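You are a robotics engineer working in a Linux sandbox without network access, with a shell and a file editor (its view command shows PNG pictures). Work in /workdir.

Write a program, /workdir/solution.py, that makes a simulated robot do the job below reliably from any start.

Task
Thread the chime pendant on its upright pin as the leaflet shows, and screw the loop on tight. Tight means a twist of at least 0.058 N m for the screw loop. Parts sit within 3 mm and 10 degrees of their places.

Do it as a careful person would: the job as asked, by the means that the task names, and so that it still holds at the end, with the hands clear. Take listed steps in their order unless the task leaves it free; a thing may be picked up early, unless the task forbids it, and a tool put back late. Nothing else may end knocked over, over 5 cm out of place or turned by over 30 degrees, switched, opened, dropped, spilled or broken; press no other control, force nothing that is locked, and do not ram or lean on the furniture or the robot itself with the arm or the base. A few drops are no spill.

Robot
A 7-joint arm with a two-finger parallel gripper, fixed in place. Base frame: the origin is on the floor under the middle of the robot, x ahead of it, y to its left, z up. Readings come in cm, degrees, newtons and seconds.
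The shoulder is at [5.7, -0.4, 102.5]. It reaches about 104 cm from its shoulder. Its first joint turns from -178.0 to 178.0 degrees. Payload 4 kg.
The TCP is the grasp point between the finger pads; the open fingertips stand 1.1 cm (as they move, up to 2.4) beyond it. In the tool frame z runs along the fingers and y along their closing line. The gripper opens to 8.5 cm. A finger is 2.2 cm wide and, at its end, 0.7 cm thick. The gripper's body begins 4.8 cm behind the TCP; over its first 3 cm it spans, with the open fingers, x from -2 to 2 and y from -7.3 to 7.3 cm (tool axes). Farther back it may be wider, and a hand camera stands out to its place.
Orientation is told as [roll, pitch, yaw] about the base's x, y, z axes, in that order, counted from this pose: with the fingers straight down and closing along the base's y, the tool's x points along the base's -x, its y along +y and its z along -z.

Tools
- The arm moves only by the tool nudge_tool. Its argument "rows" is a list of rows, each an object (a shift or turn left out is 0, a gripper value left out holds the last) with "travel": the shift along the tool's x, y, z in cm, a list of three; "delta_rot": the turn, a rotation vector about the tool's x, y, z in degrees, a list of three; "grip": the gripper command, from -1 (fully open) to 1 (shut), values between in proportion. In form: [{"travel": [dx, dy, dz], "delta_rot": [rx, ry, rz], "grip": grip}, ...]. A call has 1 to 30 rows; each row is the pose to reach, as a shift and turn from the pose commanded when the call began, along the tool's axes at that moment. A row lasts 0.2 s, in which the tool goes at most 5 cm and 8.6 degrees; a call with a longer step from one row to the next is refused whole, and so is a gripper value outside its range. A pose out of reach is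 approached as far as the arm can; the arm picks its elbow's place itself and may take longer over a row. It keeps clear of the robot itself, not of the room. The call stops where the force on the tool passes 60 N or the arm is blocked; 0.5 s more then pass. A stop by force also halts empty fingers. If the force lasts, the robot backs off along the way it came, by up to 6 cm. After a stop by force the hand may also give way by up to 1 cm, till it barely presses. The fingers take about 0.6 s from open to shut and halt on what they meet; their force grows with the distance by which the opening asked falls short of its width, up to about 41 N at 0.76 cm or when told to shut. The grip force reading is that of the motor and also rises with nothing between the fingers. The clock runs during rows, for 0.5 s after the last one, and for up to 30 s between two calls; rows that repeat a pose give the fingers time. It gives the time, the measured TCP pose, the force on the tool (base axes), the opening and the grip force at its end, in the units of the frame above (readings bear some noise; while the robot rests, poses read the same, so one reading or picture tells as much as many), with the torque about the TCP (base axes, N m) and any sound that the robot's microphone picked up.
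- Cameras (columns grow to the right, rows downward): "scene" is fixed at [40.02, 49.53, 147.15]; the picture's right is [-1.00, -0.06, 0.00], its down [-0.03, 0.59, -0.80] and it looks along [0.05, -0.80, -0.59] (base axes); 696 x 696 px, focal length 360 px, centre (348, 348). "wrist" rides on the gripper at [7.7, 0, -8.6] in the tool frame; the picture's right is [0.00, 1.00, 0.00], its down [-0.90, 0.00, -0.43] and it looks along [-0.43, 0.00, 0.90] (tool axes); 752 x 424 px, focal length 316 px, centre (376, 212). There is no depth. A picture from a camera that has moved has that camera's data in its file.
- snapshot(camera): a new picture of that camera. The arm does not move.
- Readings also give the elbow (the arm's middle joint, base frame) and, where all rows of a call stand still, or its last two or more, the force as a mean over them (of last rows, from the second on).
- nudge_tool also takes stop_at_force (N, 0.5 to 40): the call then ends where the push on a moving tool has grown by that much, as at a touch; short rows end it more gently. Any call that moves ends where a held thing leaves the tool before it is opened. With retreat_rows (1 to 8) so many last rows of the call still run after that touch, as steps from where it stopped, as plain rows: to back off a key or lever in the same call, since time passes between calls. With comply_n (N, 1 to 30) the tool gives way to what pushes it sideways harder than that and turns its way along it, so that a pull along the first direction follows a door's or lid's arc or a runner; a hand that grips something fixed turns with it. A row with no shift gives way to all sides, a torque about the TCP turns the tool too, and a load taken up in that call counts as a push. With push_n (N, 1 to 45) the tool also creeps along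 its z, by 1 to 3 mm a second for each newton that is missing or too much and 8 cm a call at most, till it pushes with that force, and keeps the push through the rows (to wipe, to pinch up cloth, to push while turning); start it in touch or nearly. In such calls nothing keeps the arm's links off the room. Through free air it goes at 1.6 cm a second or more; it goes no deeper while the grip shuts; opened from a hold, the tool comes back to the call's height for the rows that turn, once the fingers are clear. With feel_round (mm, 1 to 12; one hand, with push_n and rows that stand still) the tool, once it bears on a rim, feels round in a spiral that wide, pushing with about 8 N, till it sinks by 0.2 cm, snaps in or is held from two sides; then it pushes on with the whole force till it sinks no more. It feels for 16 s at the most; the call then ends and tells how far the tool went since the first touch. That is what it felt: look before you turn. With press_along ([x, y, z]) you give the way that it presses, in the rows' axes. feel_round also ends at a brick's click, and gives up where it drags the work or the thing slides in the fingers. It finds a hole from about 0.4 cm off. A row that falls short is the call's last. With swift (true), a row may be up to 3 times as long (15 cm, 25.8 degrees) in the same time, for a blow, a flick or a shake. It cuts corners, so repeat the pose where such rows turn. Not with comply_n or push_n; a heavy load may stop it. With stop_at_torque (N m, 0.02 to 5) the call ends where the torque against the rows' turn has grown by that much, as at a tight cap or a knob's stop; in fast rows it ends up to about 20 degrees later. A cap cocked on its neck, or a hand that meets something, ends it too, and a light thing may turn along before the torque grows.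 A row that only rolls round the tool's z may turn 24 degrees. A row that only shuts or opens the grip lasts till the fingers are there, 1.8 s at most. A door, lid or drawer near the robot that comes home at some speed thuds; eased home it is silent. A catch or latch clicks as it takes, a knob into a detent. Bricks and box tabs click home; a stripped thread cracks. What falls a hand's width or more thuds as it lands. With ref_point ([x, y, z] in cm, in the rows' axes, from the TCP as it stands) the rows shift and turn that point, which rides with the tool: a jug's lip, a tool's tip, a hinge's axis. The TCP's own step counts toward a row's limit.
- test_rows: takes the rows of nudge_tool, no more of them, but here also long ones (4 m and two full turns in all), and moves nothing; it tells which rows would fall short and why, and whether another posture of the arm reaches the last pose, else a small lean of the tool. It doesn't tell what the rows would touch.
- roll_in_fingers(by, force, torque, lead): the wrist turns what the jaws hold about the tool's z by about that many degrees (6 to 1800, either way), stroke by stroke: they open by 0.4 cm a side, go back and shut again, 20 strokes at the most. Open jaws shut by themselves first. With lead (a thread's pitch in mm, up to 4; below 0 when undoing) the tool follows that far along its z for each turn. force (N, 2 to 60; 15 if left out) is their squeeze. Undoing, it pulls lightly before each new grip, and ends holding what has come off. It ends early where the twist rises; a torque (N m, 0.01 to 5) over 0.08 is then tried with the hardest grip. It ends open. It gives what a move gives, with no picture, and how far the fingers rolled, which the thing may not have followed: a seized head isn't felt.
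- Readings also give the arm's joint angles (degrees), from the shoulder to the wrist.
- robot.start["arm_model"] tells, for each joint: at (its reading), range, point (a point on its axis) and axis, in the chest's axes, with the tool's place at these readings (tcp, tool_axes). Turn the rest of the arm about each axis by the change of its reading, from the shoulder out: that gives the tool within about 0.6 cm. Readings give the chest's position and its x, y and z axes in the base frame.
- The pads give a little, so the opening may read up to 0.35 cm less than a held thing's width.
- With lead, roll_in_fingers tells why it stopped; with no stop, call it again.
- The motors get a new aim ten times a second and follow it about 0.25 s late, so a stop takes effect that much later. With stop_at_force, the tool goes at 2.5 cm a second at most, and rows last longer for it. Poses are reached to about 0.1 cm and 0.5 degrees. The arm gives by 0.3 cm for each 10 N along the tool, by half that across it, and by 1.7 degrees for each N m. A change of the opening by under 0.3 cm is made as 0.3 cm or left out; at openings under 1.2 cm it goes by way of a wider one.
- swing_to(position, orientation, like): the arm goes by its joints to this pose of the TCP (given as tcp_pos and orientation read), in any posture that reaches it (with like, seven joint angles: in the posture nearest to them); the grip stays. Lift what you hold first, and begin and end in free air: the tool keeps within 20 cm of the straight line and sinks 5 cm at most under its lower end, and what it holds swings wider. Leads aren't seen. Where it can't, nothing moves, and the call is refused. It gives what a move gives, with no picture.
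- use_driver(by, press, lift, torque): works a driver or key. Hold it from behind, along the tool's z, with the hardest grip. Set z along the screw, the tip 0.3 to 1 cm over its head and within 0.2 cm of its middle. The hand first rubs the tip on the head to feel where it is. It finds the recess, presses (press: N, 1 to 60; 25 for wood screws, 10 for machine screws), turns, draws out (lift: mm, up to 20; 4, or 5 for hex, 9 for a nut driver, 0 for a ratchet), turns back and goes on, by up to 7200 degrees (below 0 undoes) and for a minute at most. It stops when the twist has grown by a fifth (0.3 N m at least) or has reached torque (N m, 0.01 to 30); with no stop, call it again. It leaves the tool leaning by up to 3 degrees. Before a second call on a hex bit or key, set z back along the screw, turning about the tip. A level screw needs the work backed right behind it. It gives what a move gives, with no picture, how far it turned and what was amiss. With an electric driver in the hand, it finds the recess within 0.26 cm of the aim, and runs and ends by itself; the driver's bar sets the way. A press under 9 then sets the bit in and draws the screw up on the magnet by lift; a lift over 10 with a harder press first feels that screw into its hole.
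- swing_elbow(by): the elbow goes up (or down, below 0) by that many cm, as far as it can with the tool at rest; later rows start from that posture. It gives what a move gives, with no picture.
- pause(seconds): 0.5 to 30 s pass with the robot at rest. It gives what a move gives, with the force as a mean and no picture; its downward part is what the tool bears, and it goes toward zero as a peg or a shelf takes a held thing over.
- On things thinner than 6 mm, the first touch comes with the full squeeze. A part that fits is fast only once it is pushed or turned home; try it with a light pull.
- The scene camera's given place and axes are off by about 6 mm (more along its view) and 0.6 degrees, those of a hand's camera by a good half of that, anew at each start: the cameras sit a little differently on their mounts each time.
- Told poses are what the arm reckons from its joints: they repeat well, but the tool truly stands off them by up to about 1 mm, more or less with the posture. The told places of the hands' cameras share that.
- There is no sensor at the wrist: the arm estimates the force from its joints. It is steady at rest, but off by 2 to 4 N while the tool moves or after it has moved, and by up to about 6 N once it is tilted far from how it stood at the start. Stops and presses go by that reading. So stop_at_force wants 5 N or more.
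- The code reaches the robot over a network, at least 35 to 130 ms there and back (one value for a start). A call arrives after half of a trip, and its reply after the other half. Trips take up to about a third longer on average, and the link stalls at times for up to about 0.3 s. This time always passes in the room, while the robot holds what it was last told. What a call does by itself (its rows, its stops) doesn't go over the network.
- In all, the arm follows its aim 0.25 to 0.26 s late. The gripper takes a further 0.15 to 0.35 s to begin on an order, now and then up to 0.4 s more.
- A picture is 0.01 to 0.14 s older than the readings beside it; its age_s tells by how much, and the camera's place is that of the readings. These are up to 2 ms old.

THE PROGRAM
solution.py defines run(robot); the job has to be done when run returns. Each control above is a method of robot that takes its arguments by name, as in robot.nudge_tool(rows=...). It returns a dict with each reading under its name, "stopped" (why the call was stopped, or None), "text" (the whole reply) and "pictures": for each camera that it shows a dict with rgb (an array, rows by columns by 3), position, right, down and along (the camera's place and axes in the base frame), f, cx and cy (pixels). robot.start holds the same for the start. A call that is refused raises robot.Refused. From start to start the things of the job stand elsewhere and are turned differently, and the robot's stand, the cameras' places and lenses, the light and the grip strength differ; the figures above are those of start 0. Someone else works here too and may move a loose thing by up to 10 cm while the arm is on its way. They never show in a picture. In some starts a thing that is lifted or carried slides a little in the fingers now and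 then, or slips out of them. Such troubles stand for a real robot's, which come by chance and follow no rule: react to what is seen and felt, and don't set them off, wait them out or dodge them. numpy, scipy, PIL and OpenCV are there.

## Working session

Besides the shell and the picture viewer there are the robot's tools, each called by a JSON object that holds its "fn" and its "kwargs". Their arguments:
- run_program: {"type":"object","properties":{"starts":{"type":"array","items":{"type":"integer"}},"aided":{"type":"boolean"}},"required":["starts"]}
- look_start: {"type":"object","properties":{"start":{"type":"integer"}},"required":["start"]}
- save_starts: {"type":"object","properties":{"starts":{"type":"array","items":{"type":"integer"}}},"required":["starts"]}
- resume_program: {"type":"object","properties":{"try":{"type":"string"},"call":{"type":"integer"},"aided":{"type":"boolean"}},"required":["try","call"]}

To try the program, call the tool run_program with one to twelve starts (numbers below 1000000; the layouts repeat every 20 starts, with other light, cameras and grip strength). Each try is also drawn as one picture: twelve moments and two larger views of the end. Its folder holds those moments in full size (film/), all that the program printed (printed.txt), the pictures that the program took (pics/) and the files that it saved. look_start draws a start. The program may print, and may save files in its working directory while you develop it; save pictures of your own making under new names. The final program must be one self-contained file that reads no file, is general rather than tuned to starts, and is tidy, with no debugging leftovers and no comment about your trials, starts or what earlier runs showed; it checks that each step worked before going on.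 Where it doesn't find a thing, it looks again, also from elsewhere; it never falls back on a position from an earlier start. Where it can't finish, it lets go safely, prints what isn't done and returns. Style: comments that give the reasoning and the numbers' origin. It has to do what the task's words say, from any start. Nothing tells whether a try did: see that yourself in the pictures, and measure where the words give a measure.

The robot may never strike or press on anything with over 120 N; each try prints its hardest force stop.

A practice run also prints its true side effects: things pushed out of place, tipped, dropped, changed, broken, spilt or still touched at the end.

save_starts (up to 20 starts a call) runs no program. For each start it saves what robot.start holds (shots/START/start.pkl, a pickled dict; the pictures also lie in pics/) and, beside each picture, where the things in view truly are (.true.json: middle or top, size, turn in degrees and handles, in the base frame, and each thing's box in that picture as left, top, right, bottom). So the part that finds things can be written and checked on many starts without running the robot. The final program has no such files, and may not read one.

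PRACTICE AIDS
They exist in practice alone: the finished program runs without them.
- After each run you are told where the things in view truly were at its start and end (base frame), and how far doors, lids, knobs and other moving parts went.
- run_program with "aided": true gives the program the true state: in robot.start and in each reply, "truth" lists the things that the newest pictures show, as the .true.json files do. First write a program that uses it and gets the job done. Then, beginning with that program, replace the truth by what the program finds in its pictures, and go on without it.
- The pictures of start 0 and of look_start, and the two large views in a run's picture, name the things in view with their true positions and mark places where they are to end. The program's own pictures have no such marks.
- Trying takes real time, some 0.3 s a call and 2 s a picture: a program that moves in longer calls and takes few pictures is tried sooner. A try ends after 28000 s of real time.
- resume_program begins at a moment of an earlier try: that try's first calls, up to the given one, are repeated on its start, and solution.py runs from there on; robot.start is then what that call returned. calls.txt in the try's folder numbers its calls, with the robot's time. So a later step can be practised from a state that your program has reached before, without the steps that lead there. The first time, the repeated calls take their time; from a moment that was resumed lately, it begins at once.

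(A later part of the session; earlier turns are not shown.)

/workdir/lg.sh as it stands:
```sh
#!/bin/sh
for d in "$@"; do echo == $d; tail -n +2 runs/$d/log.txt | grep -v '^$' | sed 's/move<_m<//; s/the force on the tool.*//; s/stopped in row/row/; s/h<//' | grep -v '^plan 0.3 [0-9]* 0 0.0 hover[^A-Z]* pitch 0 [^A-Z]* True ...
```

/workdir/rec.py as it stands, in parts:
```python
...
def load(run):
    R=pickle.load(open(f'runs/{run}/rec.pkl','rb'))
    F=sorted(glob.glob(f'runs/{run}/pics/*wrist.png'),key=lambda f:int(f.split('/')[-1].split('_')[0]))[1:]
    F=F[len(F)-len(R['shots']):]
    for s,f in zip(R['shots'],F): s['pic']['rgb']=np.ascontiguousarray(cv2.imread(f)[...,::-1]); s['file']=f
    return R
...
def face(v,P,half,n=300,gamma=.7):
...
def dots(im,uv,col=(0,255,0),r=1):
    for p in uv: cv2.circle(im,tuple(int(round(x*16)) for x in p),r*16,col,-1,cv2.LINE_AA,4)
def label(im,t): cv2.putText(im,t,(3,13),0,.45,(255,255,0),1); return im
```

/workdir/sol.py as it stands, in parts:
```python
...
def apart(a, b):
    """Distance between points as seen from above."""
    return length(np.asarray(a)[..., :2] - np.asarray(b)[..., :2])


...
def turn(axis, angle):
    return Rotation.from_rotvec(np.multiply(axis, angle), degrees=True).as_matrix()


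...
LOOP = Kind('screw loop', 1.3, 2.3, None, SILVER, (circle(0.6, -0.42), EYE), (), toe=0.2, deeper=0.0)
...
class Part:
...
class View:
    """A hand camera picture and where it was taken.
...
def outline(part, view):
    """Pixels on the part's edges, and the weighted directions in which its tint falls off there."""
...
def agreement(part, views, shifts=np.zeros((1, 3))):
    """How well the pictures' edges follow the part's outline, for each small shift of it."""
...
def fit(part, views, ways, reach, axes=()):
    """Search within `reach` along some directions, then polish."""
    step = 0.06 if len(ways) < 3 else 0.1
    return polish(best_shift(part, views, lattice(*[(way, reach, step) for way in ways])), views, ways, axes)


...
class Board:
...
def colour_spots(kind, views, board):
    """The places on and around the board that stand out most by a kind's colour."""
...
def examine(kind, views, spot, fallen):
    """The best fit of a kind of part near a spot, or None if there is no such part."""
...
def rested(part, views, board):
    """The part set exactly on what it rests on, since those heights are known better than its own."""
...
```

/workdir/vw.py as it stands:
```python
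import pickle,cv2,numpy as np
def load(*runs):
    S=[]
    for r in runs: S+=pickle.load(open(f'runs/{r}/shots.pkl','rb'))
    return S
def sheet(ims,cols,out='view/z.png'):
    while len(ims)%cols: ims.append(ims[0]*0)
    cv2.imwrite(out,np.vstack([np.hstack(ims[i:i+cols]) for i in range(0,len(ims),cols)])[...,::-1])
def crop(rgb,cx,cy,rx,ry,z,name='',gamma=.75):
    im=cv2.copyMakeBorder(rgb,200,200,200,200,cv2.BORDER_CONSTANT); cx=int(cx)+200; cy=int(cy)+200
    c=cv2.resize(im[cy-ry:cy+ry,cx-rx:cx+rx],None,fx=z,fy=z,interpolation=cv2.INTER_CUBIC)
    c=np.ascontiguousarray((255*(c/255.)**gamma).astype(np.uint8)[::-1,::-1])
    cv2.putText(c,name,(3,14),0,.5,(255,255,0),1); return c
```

```bash
cd /workdir && for s in 54 57 58 59 105 16; do ./lg.sh 038_start$s | grep -v short | sed 's/plan 0.3 20 0 0.0//; s/hover//; s/pitch 0 //' | cut -c1-220; done
```

```text
== 038_start54
 -0.3  rnelian bead [0.04 0.01] 1.79 grip [ 0.04 -0.01  1.75] 1.34 1.28 16 slide 0.00 tip [-0.01 -0.02  0.  ] 1.28 slide 0.00 slide 0.00 seat [0.   0.   0.18] 0 1.58 True
 -0.45  luted spacer [ 0.04 -0.02] 1.74 grip [-0.04  0.01  1.75] 1.49 1.4 19 slide 0.00 tip [-0.03  0.03  0.  ] 1.15 slide 0.00 slide 0.00 seat [0.   0.   0.12] 0 1.45 True
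 -0.45  d dome (cup) [ 0.02 -0.01] 1.54 grip [0.01 0.05 1.92] 0.95 4.09 19 slide -0.04 tip [0.02 0.03 0.  ] 1.28 slide 0.14 
MISHAP 87 it moved in the fingers
found pierced dome (cup) [50.49  8.   92.07] 0 [0. 0. 1.] 1.45
plan 0.3 80 0 0.0 -0.45  d dome (cup) [-0.   -0.01] 1.53 grip [-0.09  0.02  1.91] 1.13 4.09 19 slide 0.00 tip [-0.   -0.01  0.  ] 1.09 slide 0.00 slide 0.00 seat [ 0.01 -0.    0.  ] 1 1.72 True
 -0.35  chime ball [0.06 0.03] 1.7 hole 0.8 3 [-0.   -0.05  1.  ] grip [0.09 0.02 1.75] 1.13 1.57 19 slide 0.00 tip [-0.01  0.01  0.  ] 1.3 slide 0.00 slide 0.00 seat [0.   0.   0.05] 0 1.46 True
 -0.2  gilt band [0.03 0.03] 2.44 grip [0.09 0.02 1.65] 2.17 4.52 19 slide 0.00 tip [ 0.01 -0.01  0.  ] 1.21 slide 0.00 below [ 0.01 -0.02 -6.86] 1.65 slide 0.00 seat [0.02 0.02 0.  ] 2 2.42 True
 -0.25  d dome (cap) [-0.01 -0.02] 1.56 grip [ 0.05 -0.01  1.38] 1.15 4.09 18 slide -0.12 
MISHAP 200 it moved in the fingers
found pierced dome (cap) [50.55  8.96 92.07] 0 [0. 0. 1.] 1.44
plan 0.3 80 0 0.0 -0.02  d dome (cap) [-0.    0.03] 1.44 grip [-0.01 -0.02  1.57] 0.96 4.09 19 slide 0.00 tip [ 0.01 -0.04  0.  ] 1.08 slide 0.00 below [ 0.01  0.03 -6.1 ] 2.46 slide 0.00 seat [ 0.03 -0.05  0.  ] 2 1.34 
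 -0.45  luted spacer [ 0.01 -0.01] 1.79 grip [-0.03 -0.01  1.76] 1.46 1.4 18 slide -0.04 tip [-0.02 -0.    0.  ] 1.09 slide -0.02 slide -0.02 seat [ 0.    0.   -0.12] 0 1.14 True
 -0.3  rquoise bead [ 0. -0.] 1.74 grip [ 0.   -0.03  1.73] 1.4 1.44 17 slide -0.04 tip [ 0.02 -0.02  0.  ] 1.27 slide -0.02 slide -0.08 seat [ 0.    0.   -0.06] 0 1.46 True
 -0.3  lapis bead [ 0.02 -0.  ] 1.83 grip [0.01 0.01 1.78] 1.44 1.24 17 slide 0.00 tip [-0.02  0.01  0.  ] 1.2 slide 0.00 slide -0.02 seat [0.   0.   0.03] 0 1.32 True
 -0.45  luted spacer [ 0.01 -0.01] 1.75 grip [0.02 0.06 1.71] 1.54 1.37 18 slide 0.00 tip [ 0.02 -0.01  0.  ] 1.14 slide 0.04 slide 0.00 seat [ 0.    0.   -0.05] 0 1.26 True
 -0.3  rnelian bead [ 0.02 -0.02] 1.69 grip [ 0.11 -0.03  1.84] 1.42 1.28 17 slide 0.04 tip [ 0.01 -0.05  0.  ] 1.2 slide 0.04 slide 0.04 seat [ 0.    0.   -0.02] 0 1.46 True
plan 0.2 150 0 0.0 -0.0  screw loop [-0.06  0.  ] 1.21 grip [-0.02  0.    1.46] 1.21 1.28 16 slide 0.00 tip [-0.02 -0.02  0.  ] 1.44 slide 0.00 
roll [-0.03  0.05  0.18] [0.5, -0.1, 83.7] False 621.3 
roll [-0.01 -0.   -0.1 ] [-0.1, 0.9, 83.2] False 682.8 
roll [-0.05  0.14 -0.26] [0.0, -0.6, 84.0] False 743.8   stop 397 screw<add [50.5, -5.02, 104.31] [-1.3, 2.9, -0.1] 1.96 the twist at the wrist rose to the torque asked for
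roll [-0.07  0.03 -0.04] [0.2, 0.0, 58.3] True 756.9 
eye (array([ 0.17, -0.01,  0.52]), 1, np.float64(1.05))
twist 0.065 0.32 0; twist 0.077 0.32 0; twist 0.123 0.32 0; twist 0.127 0.32 0; twist 0.193 0.32 0; twist 0.277 0.36 0; 
== 038_start57
 -0.3  rnelian bead [-0.03  0.01] 1.71 grip [ 0.02 -0.02  1.86] 1.2 1.3 18 slide 0.00 tip [-0.02 -0.06  0.  ] 1.26 slide 0.00 slide -0.04 seat [ 0.    0.   -0.06] 0 1.55 True
 -0.45  luted spacer [-0.01  0.01] 1.77 grip [ 0.04 -0.03  1.76] 1.51 1.4 17 slide 0.04 tip [-0.01 -0.04  0.  ] 1.22 slide 0.04 slide 0.04 seat [0.   0.   0.11] 0 1.27 True
 -0.45  d dome (cup) [-0.04 -0.02] 1.55 grip [-0.01  0.    1.97] 1.16 4.07 19 slide 0.00 tip [-0.03 -0.02  0.  ] 1.01 slide 0.04 slide 0.00 seat [0.   0.04 0.  ] 1 1.62 True
 -0.35  chime ball [-0.03 -0.  ] 1.64 hole 0.77 3 [-0.04 -0.04  1.  ] grip [-0.01  0.09  1.78] 1.0 1.55 18 slide 0.00 tip [ 0.   -0.04  0.  ] 1.21 slide 0.00 slide 0.00 seat [ 0.    0.   -0.01] 0 1.09 True
 -0.2  gilt band [-0.03 -0.02] 2.29 grip [-0.03  0.03  1.69] 2.04 4.54 19 slide -0.24 
MISHAP 140 it moved in the fingers
found gilt band [50.39  9.   91.61] 0 [0. 0. 1.] 2.41
plan 0.3 80 0 0.0 -0.02  gilt band [-0.01 -0.03] 2.45 grip [-0.02  0.01  1.85] 2.25 4.54 19 slide -0.04 tip [-0.02 -0.06  0.  ] 1.11 slide 0.00 below [ 0.01  0.07 -6.87] 1.65 slide 0.00 seat [0.01 0.09 0.  ] 1 2.36 True
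 -0.25  d dome (cap) [-0.01 -0.02] 1.66 grip [0.04 0.01 1.36] 1.19 4.07 18 slide 0.00 tip [-0.06 -0.08  0.  ] 1.17 slide 0.00 below [ 0.05  0.2  -6.25] 2.39 slide 0.00 seat [0.05 0.04 0.  ] 3 1.39 True
 -0.45  luted spacer [-0.    0.01] 1.7 grip [-0.02 -0.01  1.77] 1.57 1.4 17 slide -0.02 tip [-0.  0.  0.] 1.2 slide -0.02 slide 0.00 seat [ 0.    0.   -0.04] 0 1.31 True
 -0.3  rquoise bead [0.01 0.01] 1.68 grip [0.04 0.01 1.76] 1.15 1.44 18 slide -0.02 tip [ 0.02 -0.01  0.  ] 1.18 slide -0.02 slide -0.08 seat [0.   0.   0.11] 0 1.52 True
 -0.3  lapis bead [ 0.   -0.03] 1.76 grip [0.03 0.03 1.86] 1.19 1.22 18 slide -0.02 tip [-0.   -0.05  0.  ] 1.05 slide 0.00 slide -0.02 seat [0.   0.   0.09] 0 1.32 True
 -0.45  luted spacer [-0.02  0.01] 1.74 grip [-0.03  0.02  1.74] 1.54 1.37 16 slide -0.04 tip [ 0.02 -0.03  0.  ] 1.13 slide -0.02 slide -0.04 seat [ 0.   0.  -0.3] 0 1.12 True
 -0.3  rnelian bead [ 0.02 -0.  ] 1.65 grip [0.03 0.04 1.82] 1.29 1.3 18 slide -0.04 tip [-0.02 -0.08  0.  ] 1.07 slide -0.04 slide -0.04 seat [ 0.    0.   -0.06] 0 1.46 True
plan 0.23 150 0 0.0 -0.0  screw loop [-0.05 -0.03] 1.04 grip [-0.01  0.    1.5 ] 1.04 1.3 18 slide 0.00 tip [-0.02 -0.08  0.  ] 1.44 slide 0.00 
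roll [-0.    0.04  0.22] [0.5, 0.0, 83.6] False 549.2 
roll [-0.08  0.1   0.15] [0.4, 0.1, 83.9] False 607.9 
roll [-0.    0.01  0.09] [0.6, 0.7, 83.1] False 667.2   stop 353 screw<add [50.4, -5.17, 104.31] [-1.1, 0.7, -0.2] 1.94 the twist at the wrist rose to the torque asked for
roll [-0.03 -0.03  0.08] [-0.2, 0.0, 61.0] True 680.7 
eye (array([ 0.02,  0.04, -0.29]), 17, np.float64(1.33))
twist 0.040 0.32 0; twist 0.003 0.32 0; twist 0.005 0.32 0; twist 0.057 0.36 0; twist 0.130 0.32 0; twist 0.253 0.36 1; 
== 038_start58
 -0.3  rnelian bead [ 0.02 -0.01] 1.73 grip [ 0.04 -0.07  1.81] 1.21 1.27 18 slide 0.00 tip [ 0.   -0.03  0.  ] 1.31 slide 0.00 slide -0.04 seat [ 0.    0.   -0.08] 0 1.54 True
 -0.45  luted spacer [ 0.01 -0.01] 1.77 grip [-0.02 -0.02  1.77] 1.52 1.39 13 slide -0.04 tip [-0.03 -0.02  0.  ] 1.33 slide 0.00 slide -0.02 seat [ 0.    0.   -0.19] 0 1.35 True
 -0.45  d dome (cup) [-0.   -0.01] 1.59 grip [-0.   -0.03  1.99] 1.24 4.08 17 slide 0.00 tip [-0.   -0.02  0.  ] 1.35 slide 0.00 slide 0.00 seat [-0.   -0.01  0.  ] 1 1.55 True
 -0.35  chime ball [0.04 0.03] 1.62 hole 0.65 3 [-0.05 -0.01  1.  ] grip [ 0.04 -0.07  1.76] 0.89 1.51 21 slide 0.00 tip [-0.   -0.02  0.  ] 1.29 slide 0.00 slide 0.00 seat [0.   0.   0.07] 0 1.4 True
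 -0.2  gilt band [-0.    0.02] 2.31 grip [ 0.01 -0.03  1.65] 2.03 4.51 18   stop 132 travel<thread<add [61.42, -0.58, 97.83] [0.1, 2.1, 0.1] 4.2 row 6: the held thing left the tool; the commande
MISHAP 132 it slipped out of the fingers
found gilt band [62.28  2.59 91.77] 0 [0. 0. 1.] 2.33
plan 0.3 80 0 0.0 -0.02  gilt band [0.01 0.02] 2.39 grip [ 0.02 -0.    1.82] 2.25 4.51 17 slide -0.04 tip [ 0.01 -0.04  0.  ] 1.36 slide 0.00 below [-0.01  0.   -6.9 ] 1.53 slide 0.00 seat [ 0.01 -0.02  0.  ] 0 2.33 True
 -0.25  d dome (cap) [-0.01  0.01] 1.65 grip [ 0.03 -0.03  1.33] 1.23 4.08 21 slide 0.00 tip [ 0.01 -0.03  0.  ] 1.18 slide -0.04 below [-0.    0.01 -6.17] 2.33 slide -0.04 seat [ 0.02 -0.02  0.  ] 2 1.25 True
 -0.45  luted spacer [ 0.01 -0.  ] 1.76 grip [-0.   -0.01  1.74] 1.53 1.37 19 slide -0.04 tip [-0.02 -0.04  0.  ] 1.3 slide -0.02 slide 0.00 seat [ 0.    0.   -0.21] 0 1.3 True
 -0.3  rquoise bead [0.01 0.05] 1.66 grip [-0.01 -0.02  1.72] 1.21 1.44 18 slide -0.02 tip [-0.01 -0.04  0.  ] 1.34 slide -0.02 slide -0.08 seat [ 0.    0.   -0.09] 0 1.44 True
 -0.3  lapis bead [0.01 0.01] 1.76 grip [ 0.03 -0.05  1.77] 1.29 1.27 17 slide 0.00 tip [-0.03 -0.04  0.  ] 1.3 slide 0.00 slide 0.02 seat [0.   0.   0.04] 0 1.37 True
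 -0.45  luted spacer [0. 0.] 1.76 grip [-0.02 -0.03  1.78] 1.5 1.39 18 slide -0.04 tip [-0.01 -0.03  0.  ] 1.21 slide -0.02 slide -0.02 seat [ 0.    0.   -0.32] 0 1.25 True
 -0.3  rnelian bead [0.02 0.04] 1.62 grip [-0.01 -0.02  1.79] 1.01 1.27 18 slide -0.04 tip [ 0.01 -0.06  0.  ] 1.15 slide -0.04 slide -0.04 seat [ 0.    0.   -0.08] 0 1.45 True
plan 0.13 230 0 0.0 -0.0  screw loop [-0.02  0.  ] 1.01 grip [-0.02 -0.    1.51] 1.01 1.27 16 slide 0.00 tip [-0.02 -0.05  0.  ] 1.48 slide 0.00 
roll [-0.02 -0.    0.26] [-0.6, -0.3, 79.9] False 555.4 
roll [ 0.05 -0.04  0.13] [0.7, -0.8, 79.2] False 613.8 
roll [-0.01  0.02  0.  ] [0.5, 0.0, 79.1] False 672.8   stop 346 screw<add [60.42, -10.09, 104.44] [1.4, 2.1, -0.7] 1.97 the twist at the wrist rose to the torque asked for
roll [-0.02  0.02  0.05] [0.3, -0.1, 105.5] True 687.7 
eye (array([ 0.02, -0.19,  0.58]), 113, np.float64(1.18))
twist 0.135 0.31 0; twist 0.048 0.31 0; twist -0.043 0.31 0; twist 0.072 0.31 0; twist 0.035 0.31 0; twist 0.083 0.31 0; twist 0.192 0.31 0; 
== 038_start59
 -0.3  rnelian bead [-0.02 -0.03] 1.8 grip [0.02 0.04 1.88] 1.14 1.3 16 slide -0.04 tip [-0.03 -0.11  0.  ] 1.29 slide -0.02 slide -0.04 seat [ 0.   0.  -0.2] 0 1.58 True
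 -0.45  luted spacer [-0.02  0.01] 1.85 grip [0.05 0.03 1.76] 1.53 1.37 17 slide -0.04 tip [ 0.01 -0.26  0.  ] 1.34 slide -0.02 slide -0.04 seat [ 0.    0.   -0.04] 0 1.24 True
 -0.45  d dome (cup) [-0.05 -0.04] 1.55 grip [-0.01 -0.01  1.94] 1.19 4.07 18 slide 0.00 tip [-0.   -0.04  0.  ] 1.32 slide 0.00 slide 0.00 seat [-0.06 -0.02  0.  ] 1 1.6 True
 -0.35  chime ball [-0.   -0.02] 1.71 hole 0.91 3 [-0.04 -0.04  1.  ] grip [0.05 0.08 1.68] 1.08 1.51 19 SUNK 0.34 slide 0.00 tip [-0.03 -0.07  0.  ] 1.33 slide 0.00 slide 0.00 seat [ 0.  0. -0.] 0 1.21 True
 -0.2  gilt band [-0.05 -0.05] 2.44 grip [-0.02  0.02  1.69] 2.12 4.54 19 slide 0.00 tip [-0.02 -0.05  0.  ] 0.98 slide 0.00 below [-0.04  0.04 -6.82] 1.62 slide 0.00 seat [-0.01  0.03  0.  ] 1 2.43 True
 -0.25  d dome (cap) [-0.01 -0.02] 1.61 grip [0.09 0.   1.34] 1.13 4.07 18 slide 0.00 tip [-0.03 -0.08  0.  ] 1.12 slide 0.00 below [ 0.    0.12 -6.11] 2.44 slide 0.00 seat [-0.15  0.07  0.  ] 15 1.14 True
seat [-0.05  0.02  0.  ] 14 1.36 True
seat [-0.06  0.02  0.  ] 9 1.41 True
seat [-0.03  0.04  0.  ] 9 1.34 True
seat [-0.05  0.01  0.  ] 10 1.34 True
seat [0.05 0.03 0.  ] 9 1.25 True
seat [ 0.12 -0.07  0.  ] 2 1.39 True
 -0.45  luted spacer [-0.02 -0.  ] 1.84 grip [-0.01  0.03  1.7 ] 1.46 1.4 18 slide -0.02 tip [ 0.14 -0.05  0.  ] 1.32 slide 0.00 slide 0.00 seat [ 0.    0.   -0.22] 0 0.8 True
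 -0.3  rquoise bead [-0.01  0.01] 1.7 grip [0.03 0.03 1.76] 1.3 1.44 15 slide -0.02 tip [ 0.13 -0.05  0.  ] 1.18 slide -0.02 slide -0.04 seat [ 0.   0.  -0.1] 0 1.34 True
 -0.3  lapis bead [-0.   -0.02] 1.84 grip [ 0.03 -0.    1.79] 1.53 1.3 15 slide 0.00 tip [ 0.12 -0.08  0.  ] 1.25 slide 0.00 slide 0.00 seat [ 0.    0.   -0.04] 0 1.26 True
 -0.45  luted spacer [-0.03  0.03] 1.82 grip [-0.02  0.02  1.73] 1.48 1.37 19 slide 0.00 tip [ 0.02 -0.08  0.  ] 1.18 slide 0.00 slide 0.00 seat [ 0.    0.   -0.34] 0 0.88 True
 -0.3  rnelian bead [ 0.02 -0.  ] 1.74 grip [-0.    0.02  1.85] 1.2 1.3 16 slide -0.04 tip [ 0.01 -0.11  0.  ] 1.28 slide -0.04 slide -0.04 seat [ 0.    0.   -0.22] 0 1.37 True
plan 0.13 230 0 0.0 -0.0  screw loop [-0.02 -0.04] 0.74 grip [-0.01  0.    1.47] 0.74 1.3 15 slide -0.08 tip [-0.01 -0.11  0.  ] 1.38 slide -0.08 
roll [-0.15 -0.02  0.39] [0.7, 0.2, 79.2] False 551.1 
roll [-0.09 -0.11  0.24] [0.2, -0.1, 79.3] False 609.4 
roll [-0.09 -0.01  0.15] [0.3, -0.1, 79.5] False 669.2   stop 370 screw<add [60.37, -10.05, 104.27] [1.5, -0.1, 1.2] 2.02 the twist at the wrist rose to the torque asked for
roll [-0.07  0.01  0.15] [0.4, -0.2, 63.7] True 682.1 
eye (array([ 0.06, -0.2 ,  0.81]), 124, np.float64(1.23))
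twist 0.023 0.32 0; twist 0.045 0.32 0; twist 0.078 0.32 0; twist 0.087 0.32 0; twist 0.140 0.32 0; twist 0.170 0.36 0; 
== 038_start105
 -0.3  rnelian bead [ 0.   -0.01] 1.77 grip [-0.01  0.02  1.8 ] 1.54 1.25 20 slide 0.00 tip [ 0.01 -0.04  0.  ] 1.15 slide 0.00 slide -0.04 seat [0.   0.   0.06] 0 1.58 True
 -0.45  luted spacer [-0.03 -0.01] 1.79 grip [-0.03  0.03  1.77] 1.57 1.34 22 slide -0.04 tip [ 0.01 -0.05  0.  ] 1.07 slide -0.02 slide -0.04 seat [0.   0.   0.15] 0 1.41 True
 -0.45  d dome (cup) [-0.02 -0.03] 1.53 grip [-0.02  0.02  2.01] 1.17 4.06 20 slide 0.04 tip [ 0.01 -0.04  0.  ] 1.27 slide 0.04 slide 0.00 seat [ 0.01 -0.02  0.  ] 1 1.79 True
 -0.35  chime ball [-0.   -0.01] 1.73 hole 0.93 3 [ 0.02 -0.05  1.  ] grip [-0.03 -0.1   1.74] 1.04 1.57 19 slide 0.00 tip [-0.01 -0.04  0.  ] 1.17 slide 0.00 slide 0.00 seat [ 0.    0.   -0.07] 0 1.37 True
 -0.2  gilt band [0.   0.02] 2.44 grip [0.05 0.05 1.63] 2.18 4.51 21 slide 0.00 tip [ 0.   -0.02  0.  ] 1.11 slide 0.00 below [-0.01 -0.   -6.9 ] 1.7 slide 0.00 seat [0.03 0.01 0.  ] 1 2.44 True
 -0.25  d dome (cap) [-0.01  0.  ] 1.65 grip [-0.03  0.01  1.36] 1.11 4.06 21 slide 0.00 tip [ 0.04 -0.07  0.  ] 1.08 slide 0.00 below [-0.03  0.06 -6.18] 2.44 slide 0.00 seat [ 0.04 -0.05  0.  ] 2 1.22 True
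 -0.45  luted spacer [-0.01  0.01] 1.75 grip [-0.02 -0.02  1.77] 1.53 1.34 22 slide -0.04 tip [-0.01 -0.05  0.  ] 1.12 slide 0.00 slide 0.00 seat [ 0.    0.   -0.02] 0 1.37 True
 -0.3  rquoise bead [-0.01  0.01] 1.75 grip [-0.01  0.01  1.82] 1.39 1.47 20 slide -0.02 tip [-0.02 -0.05  0.  ] 1.11 slide -0.02 slide -0.06 seat [ 0.    0.   -0.12] 0 1.58 True
 -0.3  lapis bead [-0.  0.] 1.81 grip [0.   0.01 1.82] 1.59 1.28 20 slide 0.00 tip [-0.   -0.03  0.  ] 1.21 slide 0.00 slide -0.02 seat [ 0.    0.   -0.02] 0 1.32 True
 -0.45  luted spacer [-0.01 -0.01] 1.83 grip [-0.01  0.01  1.79] 1.57 1.41 22 slide -0.04 tip [ 0.01 -0.04  0.  ] 1.17 slide -0.02 slide -0.06 seat [ 0.    0.   -0.32] 0 1.11 True
 -0.3  rnelian bead [ 0.02 -0.01] 1.72 grip [0.05 0.   1.78] 1.42 1.28 20 slide -0.04 tip [ 0.05 -0.07  0.  ] 1.06 slide 0.00 slide -0.04 seat [ 0.    0.   -0.06] 0 1.48 True
plan 0.23 210 0 0.0 -0.0  screw loop [-0.02 -0.06] 0.98 grip [-0.01  0.    1.48] 0.98 1.28 20 slide 0.00 tip [-0.02 -0.06  0.  ] 1.32 slide 0.00 
roll [-0.09  0.07  0.18] [-0.6, 0.5, 95.5] False 550.7 
roll [-0.11  0.02  0.08] [-0.6, -0.6, 95.7] False 609.2 
roll [-0.07  0.05 -0.05] [-0.1, -0.2, 95.6] False 668.4   stop 327 screw<add [55.56, 5.01, 104.2] [1.2, -1.4, -3.5] 1.98 the twist at the wrist rose to the torque asked for
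roll [0.01 0.07 0.04] [0.0, 0.3, 78.3] True 681.9 
eye (array([ 0.06, -0.04,  0.08]), 33, np.float64(1.11))
twist 0.025 1.31 0; twist -0.043 1.31 0; twist 0.018 0.32 0; twist 0.013 0.32 0; twist 0.022 0.32 0; twist 0.048 0.32 0; twist 0.050 0.32 0; twist 0.073 0.32 0; twist 0.130 0.35 0; twist 0.210 0.35 0; 
== 038_start16
 -0.3  rnelian bead [ 0.03 -0.04] 1.66 grip [0.01 0.   1.83] 1.31 1.29 16 slide -0.02 tip [ 0.04 -0.03  0.  ] 1.18 slide -0.02 slide -0.04 seat [0.   0.   0.04] 0 1.55 True
 -0.45  luted spacer [ 0.03 -0.02] 1.68 grip [-0.04 -0.02  1.75] 1.57 1.41 17 slide -0.04 tip [ 0.03 -0.04  0.  ] 1.28 slide -0.06 slide -0.04 seat [0.   0.   0.04] 0 1.34 True
 -0.45  d dome (cup) [-0.03 -0.05] 1.44 grip [ 0.02 -0.03  1.98] 1.33 4.08 19 slide 0.06 tip [ 0.01 -0.05  0.  ] 1.22 slide 0.06 slide 0.02 seat [0.03 0.01 0.  ] 1 1.38 True
 -0.35  chime ball [ 0.03 -0.02] 1.56 hole 0.58 3 [-0.04 -0.04  1.  ] grip [-0.03  0.01  1.72] 1.01 1.53 18 slide 0.00 tip [ 0.03 -0.07  0.  ] 1.27 slide 0.00 slide 0.00 seat [0.   0.   0.19] 0 1.3 True
 -0.2  gilt band [-0.01 -0.02] 2.2 grip [0.04 0.03 1.57] 2.0 4.53 18 slide 0.00 tip [-0.   -0.03  0.  ] 1.13 slide 0.00 below [ 0.02  0.01 -6.73] 1.33 slide 0.00 seat [0.06 0.   0.  ] 1 2.32 True
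 -0.25  d dome (cap) [ 0.01 -0.01] 1.56 grip [ 0.05 -0.01  1.32] 1.32 4.08 18 slide 0.00 tip [ 0.04 -0.06  0.  ] 1.18 slide 0.00 below [ 0.02  0.12 -6.25] 2.34 slide 0.00 seat [ 0.05 -0.02  0.  ] 2 1.18 True
 -0.45  luted spacer [ 0.06 -0.02] 1.7 grip [ 0.02 -0.02  1.73] 1.57 1.35 18 slide 0.04 tip [ 0.01 -0.07  0.  ] 1.19 slide 0.04 slide 0.04 seat [ 0.    0.   -0.05] 0 1.12 True
 -0.3  rquoise bead [0.03 0.  ] 1.66 grip [ 0.09 -0.03  1.75] 1.17 1.44 18 slide -0.02 tip [ 0.01 -0.01  0.  ] 1.32 slide -0.02 slide -0.10 seat [ 0.   0.  -0.1] 0 1.5 True
 -0.3  lapis bead [ 0.03 -0.03] 1.71 grip [-0.06 -0.02  1.81] 1.16 1.29 16 slide -0.02 tip [ 0.02 -0.04  0.  ] 1.35 slide -0.02 slide -0.02 seat [0.   0.   0.01] 0 1.38 True
 -0.45  luted spacer [ 0.   -0.03] 1.72 grip [-0.   -0.    1.75] 1.55 1.35 17 slide -0.08 tip [ 0.02 -0.05  0.  ] 1.28 slide -0.06 slide -0.06 seat [ 0.    0.   -0.21] 0 1.19 True
 -0.3  rnelian bead [-0.   -0.01] 1.6 grip [ 0.04 -0.03  1.8 ] 1.21 1.23 15 slide 0.10 tip [ 0.04 -0.04  0.  ] 1.2 slide 0.10 slide 0.10 seat [ 0.    0.   -0.01] 0 1.37 True
plan 0.26 230 0 0.0 -0.0  screw loop [-0.47 -0.54] 1.1 
MISHAP 299 it is not where it was
eye None
found screw loop [ 44.21 -10.02  93.07] 0 [0. 0. 1.] 1.29
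plan 0.26 160 0 0.0 -0.0  screw loop [-0.23 -0.06] 0.75 grip [-0.03  0.    1.51] 0.75 1.29 19 slide -0.04 tip [ 0.01 -0.03  0.  ] 1.22 slide -0.06 
roll [0.02 0.11 0.48] [0.0, -0.6, 77.3] False 569.9 
roll [-0.03  0.09  0.41] [-0.4, -0.6, 76.8] False 630.7 
roll [0.04 0.11 0.24] [-0.1, -0.5, 77.6] False 691.6   stop 355 screw<add [50.43, -10.07, 104.49] [-1.0, 0.6, -0.1] 1.95 the twist at the wrist rose to the torque asked for
roll [-0.02  0.03  0.25] [0.0, 0.2, 57.8] True 704.8 
eye (array([ 0.04,  0.  , -0.07]), 8, np.float64(1.34))
twist 0.037 0.33 0; twist 0.062 0.33 0; twist 0.038 0.33 0; twist 0.145 0.33 0; twist 0.133 0.33 0; twist 0.165 0.33 0; 
```

```bash
cd /workdir && cat > u22.py <<'EOF'
from rec import *
from sol import *
import sys
ims=[]
for run in sys.argv[1:]:
    R=load(run); V=lambda s:View(s['pic'],R['mount'],R['drift'],R['board'][2])
    pin=np.round(R['board'][0][:2]*2)/2
    T=[t for s in R['shots'] for t in s['truth'] or [] if t['name']=='screw loop'][0]
    for s in R['shots']:
        if s['step']==11 and s['name'].startswith('picture<view<pick') and s['last']['width']>2:
            v=V(s); c=np.array(T['centre']); p=Part(LOOP,c,turn(Z,90))
            q=fit(p,[v],(X,Y),.5); q0=fit(p,[v],(X,Y),.1)
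            im,to=face(v,c,2.2,300); ims.append(label(im.copy(),run[4:]+f' {agreement(p,[v])[0]:.2f} {q0.score:.2f} {q.score:.2f}')); dots(im,to(outline(q,v)[0])); dots(im,to(outline(p,v)[0]),(255,0,0)); ims.append(label(im,str((q.centre-c)[:2])))
import vw,inspect; print(inspect.signature(sheet))
rows=[np.hstack(ims[i:i+4]+[ims[0]*0]*(4-len(ims[i:i+4]))) for i in range(0,len(ims),4)]
cv2.imwrite('view/loop_hover.png',np.vstack(rows)[...,::-1])
EOF
python u22.py 038_start16 038_start59 038_start54 038_start105 038_start58; grep -h '^seat\|seat' runs/0[23]*/log.txt | grep -c . ; for f in runs/0[23]*/log.txt; do python - "$f" <<'EOF'
import sys,re
t=open(sys.argv[1]).read()
for m in re.finditer(r'hover d dome \(cap\)[^\n]*seat[^\n]*\n(?:(?:seat|askew|  stop|  short)[^\n]*\n)*',t):
    tl=re.findall(r'seat \[[^\]]*\] (\d+) ',m.group(0))
    if int(tl[0])>=4: print(sys.argv[1][5:-8],tl,end='; ')
    else: print('.',end='')
EOF
done
```

```text
(ims, cols, out='view/z.png')
858
024_start43 ['10', '5', '12', '9']; .025_start42 ['6', '6', '6', '6']; ......030_start102 ['6', '2']; .........033_start52 ['4']; .....034_start58 ['7', '2']; ......038_start59 ['15', '14', '9', '9', '10', '9', '2']; Traceback (most recent call last):
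  File "<stdin>", line 5, in <module>
IndexError: list index out of range
Traceback (most recent call last):
  File "<stdin>", line 5, in <module>
IndexError: list index out of range
Traceback (most recent call last):
  File "<stdin>", line 5, in <module>
IndexError: list index out of range
Traceback (most recent call last):
  File "<stdin>", line 5, in <module>
IndexError: list index out of range
Traceback (most recent call last):
  File "<stdin>", line 5, in <module>
IndexError: list index out of range
Traceback (most recent call last):
  File "<stdin>", line 5, in <module>
IndexError: list index out of range
Traceback (most recent call last):
  File "<stdin>", line 5, in <module>
IndexError: list index out of range
Traceback (most recent call last):
  File "<stdin>", line 5, in <module>
IndexError: list index out of range
Traceback (most recent call last):
  File "<stdin>", line 5, in <module>
IndexError: list index out of range
Traceback (most recent call last):
  File "<stdin>", line 5, in <module>
IndexError: list index out of range
Traceback (most recent call last):
  File "<stdin>", line 5, in <module>
IndexError: list index out of range
Traceback (most recent call last):
  File "<stdin>", line 5, in <module>
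IndexError: list index out of range
```

View /workdir/view/loop_hover.png

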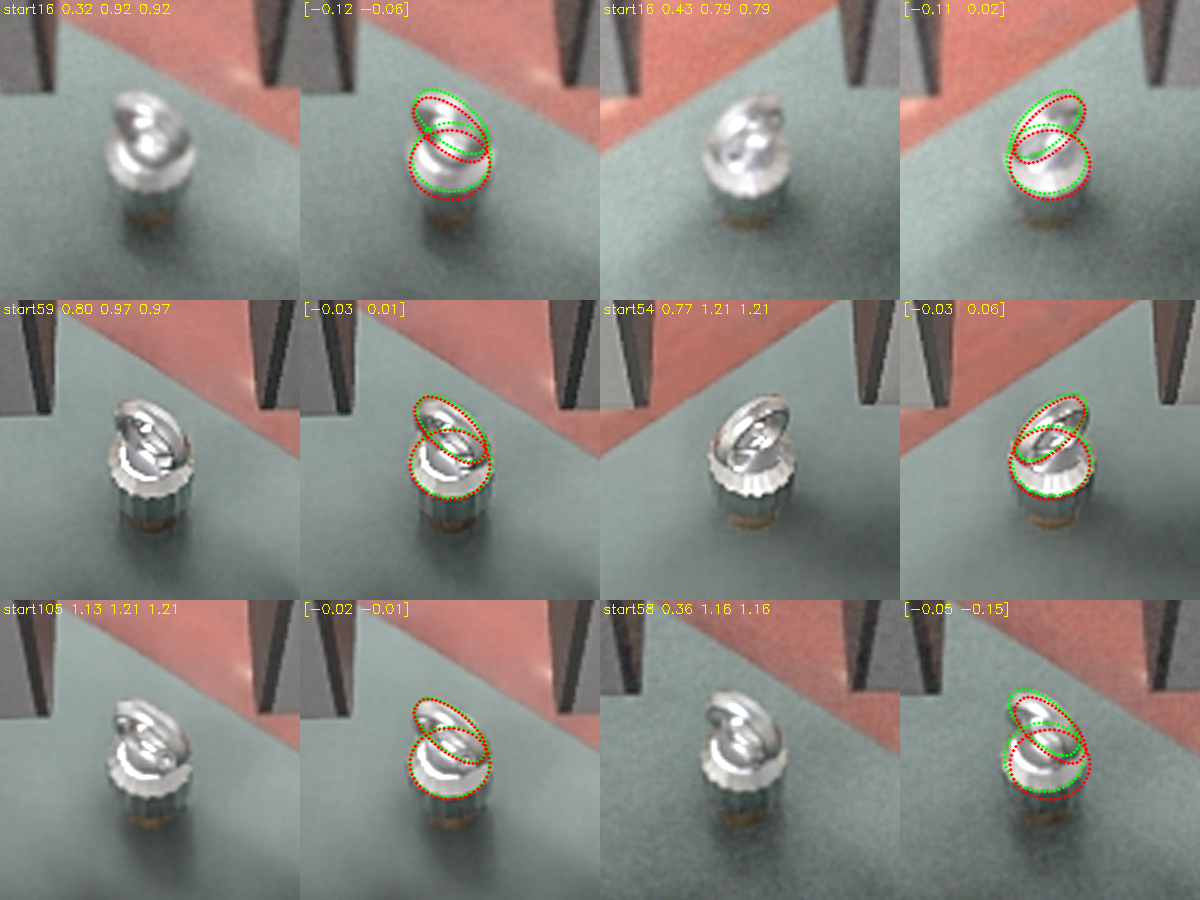

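```bash
cd /workdir && cat > u23.py <<'EOF'
from rec import *
from sol import *
import sys,os
from multiprocessing import Pool
def one(run):
    cv2.setNumThreads(1)
    try: R=load(run)
    except Exception: return
    if R.get('board') is None or not R['shots'] or R['shots'][0]['step']!=0 or 'rgb' not in R['shots'][0]['pic']: return
    V=lambda s:View(s['pic'],R['mount'],R['drift'],R['board'][2]); b=Board(*R['board'])
    views=[V(s) for s in R['shots'] if 'prepare' in s['name']][:10]
    c=b.centre+turn(Z,b.yaw)@[-6.2,0,1.85]
    sp=min(colour_spots(LOOP,views,b),key=lambda p:apart(p,c))
    p=examine(LOOP,views,sp,False)
    if not p: return run+' none'
    q=rested(p,views,b)
    out=f'{run} {p.centre-c} {p.score:.2f} spin {p.spin%180:.0f} rested {q.centre-c} {q.score:.2f}'
    for s in R['shots']:
        if s['step']==11 and s['name'].startswith('picture<view<pick') and s['last']['width']>2:
            v=V(s); a=fit(q,[v],(X,Y),.5); d=fit(q,[v],(X,Y),.5,(Z,))
            out+=f' hover {(a.centre-q.centre)[:2]} {a.score:.2f} | {(d.centre-q.centre)[:2]} {d.score:.2f} {d.spin%180:.0f}'; break
    return out
if __name__=='__main__':
    runs=[r for r in sorted(os.listdir('runs')) if r>='022' and os.path.exists(f'runs/{r}/rec.pkl')]
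    with Pool(8) as P:
        for o in P.map(one,runs):
            if o: print(o)
EOF
time python u23.py
```

```text
022_start12 [0.12 0.01 0.02] 1.24 spin 100 rested [0.12 0.03 0.  ] 1.24 hover [-0.05  0.02] 1.18 | [-0.05  0.02] 1.31 94
022_start23 [0.13 0.04 0.01] 1.45 spin 103 rested [0.13 0.04 0.  ] 1.45 hover [-0.04  0.01] 0.86 | [-0.07  0.03] 1.16 83
022_start28 [ 0.12  0.11 -0.04] 1.32 spin 99 rested [0.11 0.09 0.  ] 1.32 hover [-0.08 -0.03] 1.07 | [-0.08 -0.02] 1.15 93
022_start3 [ 0.1   0.01 -0.03] 1.32 spin 100 rested [ 0.1 -0.   0. ] 1.31 hover [ 0.   -0.06] 0.91 | [-0.02 -0.05] 1.17 86
022_start30 [ 0.02  0.03 -0.08] 1.41 spin 51 rested [ 0.01 -0.    0.  ] 1.41 hover [-0.   -0.02] 1.19 | [-0.01 -0.01] 1.31 59
022_start35 [0.01 0.06 0.04] 1.29 spin 95 rested [0.02 0.08 0.  ] 1.28
023_start35 [0.12 0.04 0.07] 1.32 spin 97 rested [0.13 0.08 0.  ] 1.30 hover [-0.08 -0.02] 0.97 | [-0.07 -0.03] 1.38 80
023_start41 [ 0.11  0.02 -0.02] 1.34 spin 103 rested [0.11 0.02 0.  ] 1.34 hover [0.01 0.01] 1.87 | [0.01 0.01] 1.93 95
023_start42 [ 0.28 -0.18  0.04] 1.37 spin 97 rested [ 0.29 -0.15  0.  ] 1.36
023_start43 none
023_start44 [0.05 0.02 0.06] 1.35 spin 101 rested [0.06 0.06 0.  ] 1.33 hover [-0.05 -0.01] 0.91 | [-0.05 -0.02] 0.90 102
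023_start45 [ 0.1  -0.03  0.05] 1.31 spin 103 rested [ 0.11 -0.01  0.  ] 1.29 hover [-0.04 -0.01] 0.82 | [-0.05  0.  ] 1.10 87
024_start16 [ 0.12  0.02 -0.12] 1.23 spin 41 rested [ 0.1  -0.03  0.  ] 1.20
024_start17 [ 0.08  0.01 -0.03] 1.21 spin 99 rested [ 0.08 -0.    0.  ] 1.21
024_start42 [0.02 0.01 0.1 ] 1.33 spin 92 rested [0.04 0.06 0.  ] 1.29
024_start43 [0.11 0.02 0.1 ] 1.47 spin 99 rested [0.12 0.06 0.  ] 1.42
025_start16 [ 0.11  0.03 -0.16] 1.26 spin 41 rested [ 0.08 -0.02  0.  ] 1.22
025_start17 [ 0.12  0.02 -0.06] 1.25 spin 102 rested [ 0.11 -0.    0.  ] 1.24
025_start42 [-0.26 -0.05  0.1 ] 1.33 spin 97 rested [-0.23  0.    0.  ] 1.29
025_start43 [0.23 0.11 0.08] 1.31 spin 101 rested [0.25 0.16 0.  ] 1.27
026_start16 [ 0.13  0.01 -0.13] 1.28 spin 40 rested [ 0.1  -0.03  0.  ] 1.26
026_start17 [ 0.11 -0.01 -0.01] 1.24 spin 96 rested [ 0.11 -0.01  0.  ] 1.24
026_start42 [-0.18 -0.02  0.09] 1.36 spin 99 rested [-0.16  0.02  0.  ] 1.30
026_start43 [0.2  0.02 0.08] 1.38 spin 99 rested [0.21 0.06 0.  ] 1.36
027_start46 [-0.14  0.1   0.02] 1.39 spin 99 rested [-0.14  0.11  0.  ] 1.39
027_start47 [0.08 0.   0.04] 1.32 spin 97 rested [0.09 0.02 0.  ] 1.31 hover [-0.08  0.02] 1.15 | [-0.07  0.02] 1.18 92
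027_start48 [-0.14 -0.07  0.08] 1.23 spin 89 rested [-0.13 -0.04  0.  ] 1.22 hover [-0.01  0.03] 1.20 | [-0.    0.06] 1.25 82
027_start49 [0.13 0.01 0.1 ] 1.38 spin 99 rested [0.14 0.05 0.  ] 1.34
028_start46 [-0.02  0.08  0.04] 1.39 spin 100 rested [-0.01  0.11  0.  ] 1.38
028_start47 [ 0.11  0.04 -0.  ] 1.35 spin 100 rested [0.11 0.03 0.  ] 1.35
028_start49 [ 0.13 -0.02  0.07] 1.38 spin 99 rested [0.15 0.01 0.  ] 1.36
029_start46 [-0.02  0.08  0.04] 1.39 spin 99 rested [-0.02  0.1   0.  ] 1.38
029_start47 [0.09 0.03 0.01] 1.30 spin 99 rested [0.1  0.04 0.  ] 1.30
029_start49 [0.14 0.01 0.05] 1.32 spin 99 rested [0.14 0.04 0.  ] 1.31
030_start100 [ 0.04 -0.02  0.07] 1.43 spin 97 rested [0.05 0.02 0.  ] 1.41 hover [-0.08 -0.06] 1.49 | [-0.07 -0.05] 1.59 90
030_start101 [0.09 0.01 0.05] 1.37 spin 99 rested [0.1  0.03 0.  ] 1.36 hover [-0.09 -0.01] 1.19 | [-0.09 -0.01] 1.20 98
030_start102 [-0.22 -0.02  0.02] 1.42 spin 103 rested [-0.21 -0.    0.  ] 1.42 hover [-0.04 -0.03] 1.22 | [-0.04 -0.03] 1.24 100
030_start103 [0.09 0.01 0.05] 1.39 spin 101 rested [0.1  0.04 0.  ] 1.38 hover [-0.08  0.  ] 0.81 | [-0.06 -0.02] 1.08 88
030_start104 [0.03 0.05 0.08] 1.36 spin 100 rested [0.04 0.09 0.  ] 1.33 hover [-0.05 -0.05] 0.83 | [-0.05 -0.05] 1.08 85
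030_start105 [0.09 0.08 0.02] 1.48 spin 100 rested [0.09 0.09 0.  ] 1.48
030_start106 [ 0.1   0.07 -0.  ] 1.31 spin 101 rested [0.1  0.07 0.  ] 1.31 hover [-0.07  0.04] 1.36 | [-0.07  0.03] 1.42 98
030_start107 [ 0.03 -0.06 -0.  ] 1.33 spin 101 rested [ 0.03 -0.07  0.  ] 1.33 hover [ 0.06 -0.  ] 0.94 | [ 0.05 -0.  ] 0.95 102
030_start108 [-0.05 -0.08  0.02] 1.36 spin 103 rested [-0.05 -0.08  0.  ] 1.36 hover [-0.09 -0.02] 1.05 | [-0.01  0.03] 1.15 69
030_start109 [-0.08 -0.04  0.01] 1.36 spin 99 rested [-0.07 -0.03  0.  ] 1.36 hover [-0.05  0.02] 1.07 | [-0.03 -0.  ] 1.23 88
033_start50 [-0.02  0.07 -0.03] 1.24 spin 53 rested [-0.02  0.06  0.  ] 1.24 hover [ 0.08 -0.02] 1.13 | [ 0.08 -0.01] 1.17 50
033_start51 [ 0.08 -0.    0.14] 1.32 spin 91 rested [0.09 0.06 0.  ] 1.25 hover [-0.03 -0.06] 0.94 | [-0.05 -0.05] 1.17 81
033_start52 [ 0.14 -0.01  0.08] 1.41 spin 97 rested [0.15 0.04 0.  ] 1.38
033_start53 [0.09 0.01 0.05] 1.24 spin 101 rested [0.09 0.03 0.  ] 1.22 hover [-0.06  0.08] 1.00 | [-0.04  0.09] 1.12 87
034_start54 [ 0.05  0.06 -0.01] 1.35 spin 99 rested [0.05 0.06 0.  ] 1.35 hover [-0.1 -0. ] 1.08 | [-0.11 -0.  ] 1.08 97
034_start55 [ 0.17 -0.07  0.  ] 1.30 spin 101 rested [ 0.17 -0.06  0.  ] 1.30 hover [-0.05  0.01] 1.05 | [-0.05 -0.01] 1.18 90
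034_start56 [ 0.19 -0.08  0.04] 1.13 spin 93 rested [ 0.2  -0.06  0.  ] 1.12 hover [-0.05 -0.09] 0.98 | [-0.05 -0.09] 1.07 88
034_start57 [ 0.09  0.04 -0.04] 1.28 spin 100 rested [0.08 0.02 0.  ] 1.27 hover [-0.04 -0.01] 0.86 | [-0.01 -0.03] 1.05 80
034_start58 [0.16 0.02 0.03] 1.31 spin 93 rested [0.17 0.03 0.  ] 1.31
034_start59 [0.13 0.07 0.01] 1.40 spin 96 rested [0.13 0.07 0.  ] 1.40
038_start105 [0.06 0.04 0.08] 1.31 spin 99 rested [0.07 0.08 0.  ] 1.29 hover [-0.03 -0.06] 0.99 | [-0.03 -0.04] 1.25 87
038_start16 [ 0.12  0.   -0.  ] 1.30 spin 101 rested [0.12 0.   0.  ] 1.30 hover [-0.47 -0.53] 1.11 | [-0.46 -0.53] 1.12 108
038_start54 [ 0.08  0.05 -0.02] 1.37 spin 90 rested [0.07 0.04 0.  ] 1.37 hover [-0.06  0.  ] 1.21 | [-0.07 -0.  ] 1.25 95
038_start57 [ 0.07  0.03 -0.02] 1.25 spin 100 rested [0.06 0.02 0.  ] 1.25 hover [-0.05 -0.03] 1.03 | [-0.04 -0.04] 1.26 89
038_start58 [ 0.14 -0.01  0.04] 1.28 spin 95 rested [0.14 0.01 0.  ] 1.27 hover [-0.02  0.  ] 1.01 | [-0.02  0.01] 1.24 83
038_start59 [ 0.18 -0.01  0.02] 1.27 spin 98 rested [ 0.19 -0.    0.  ] 1.26 hover [-0.03 -0.04] 0.74 | [-0.04 -0.05] 1.06 84
real	1m2.924s
user	1m54.623s
sys	0m4.176s
```

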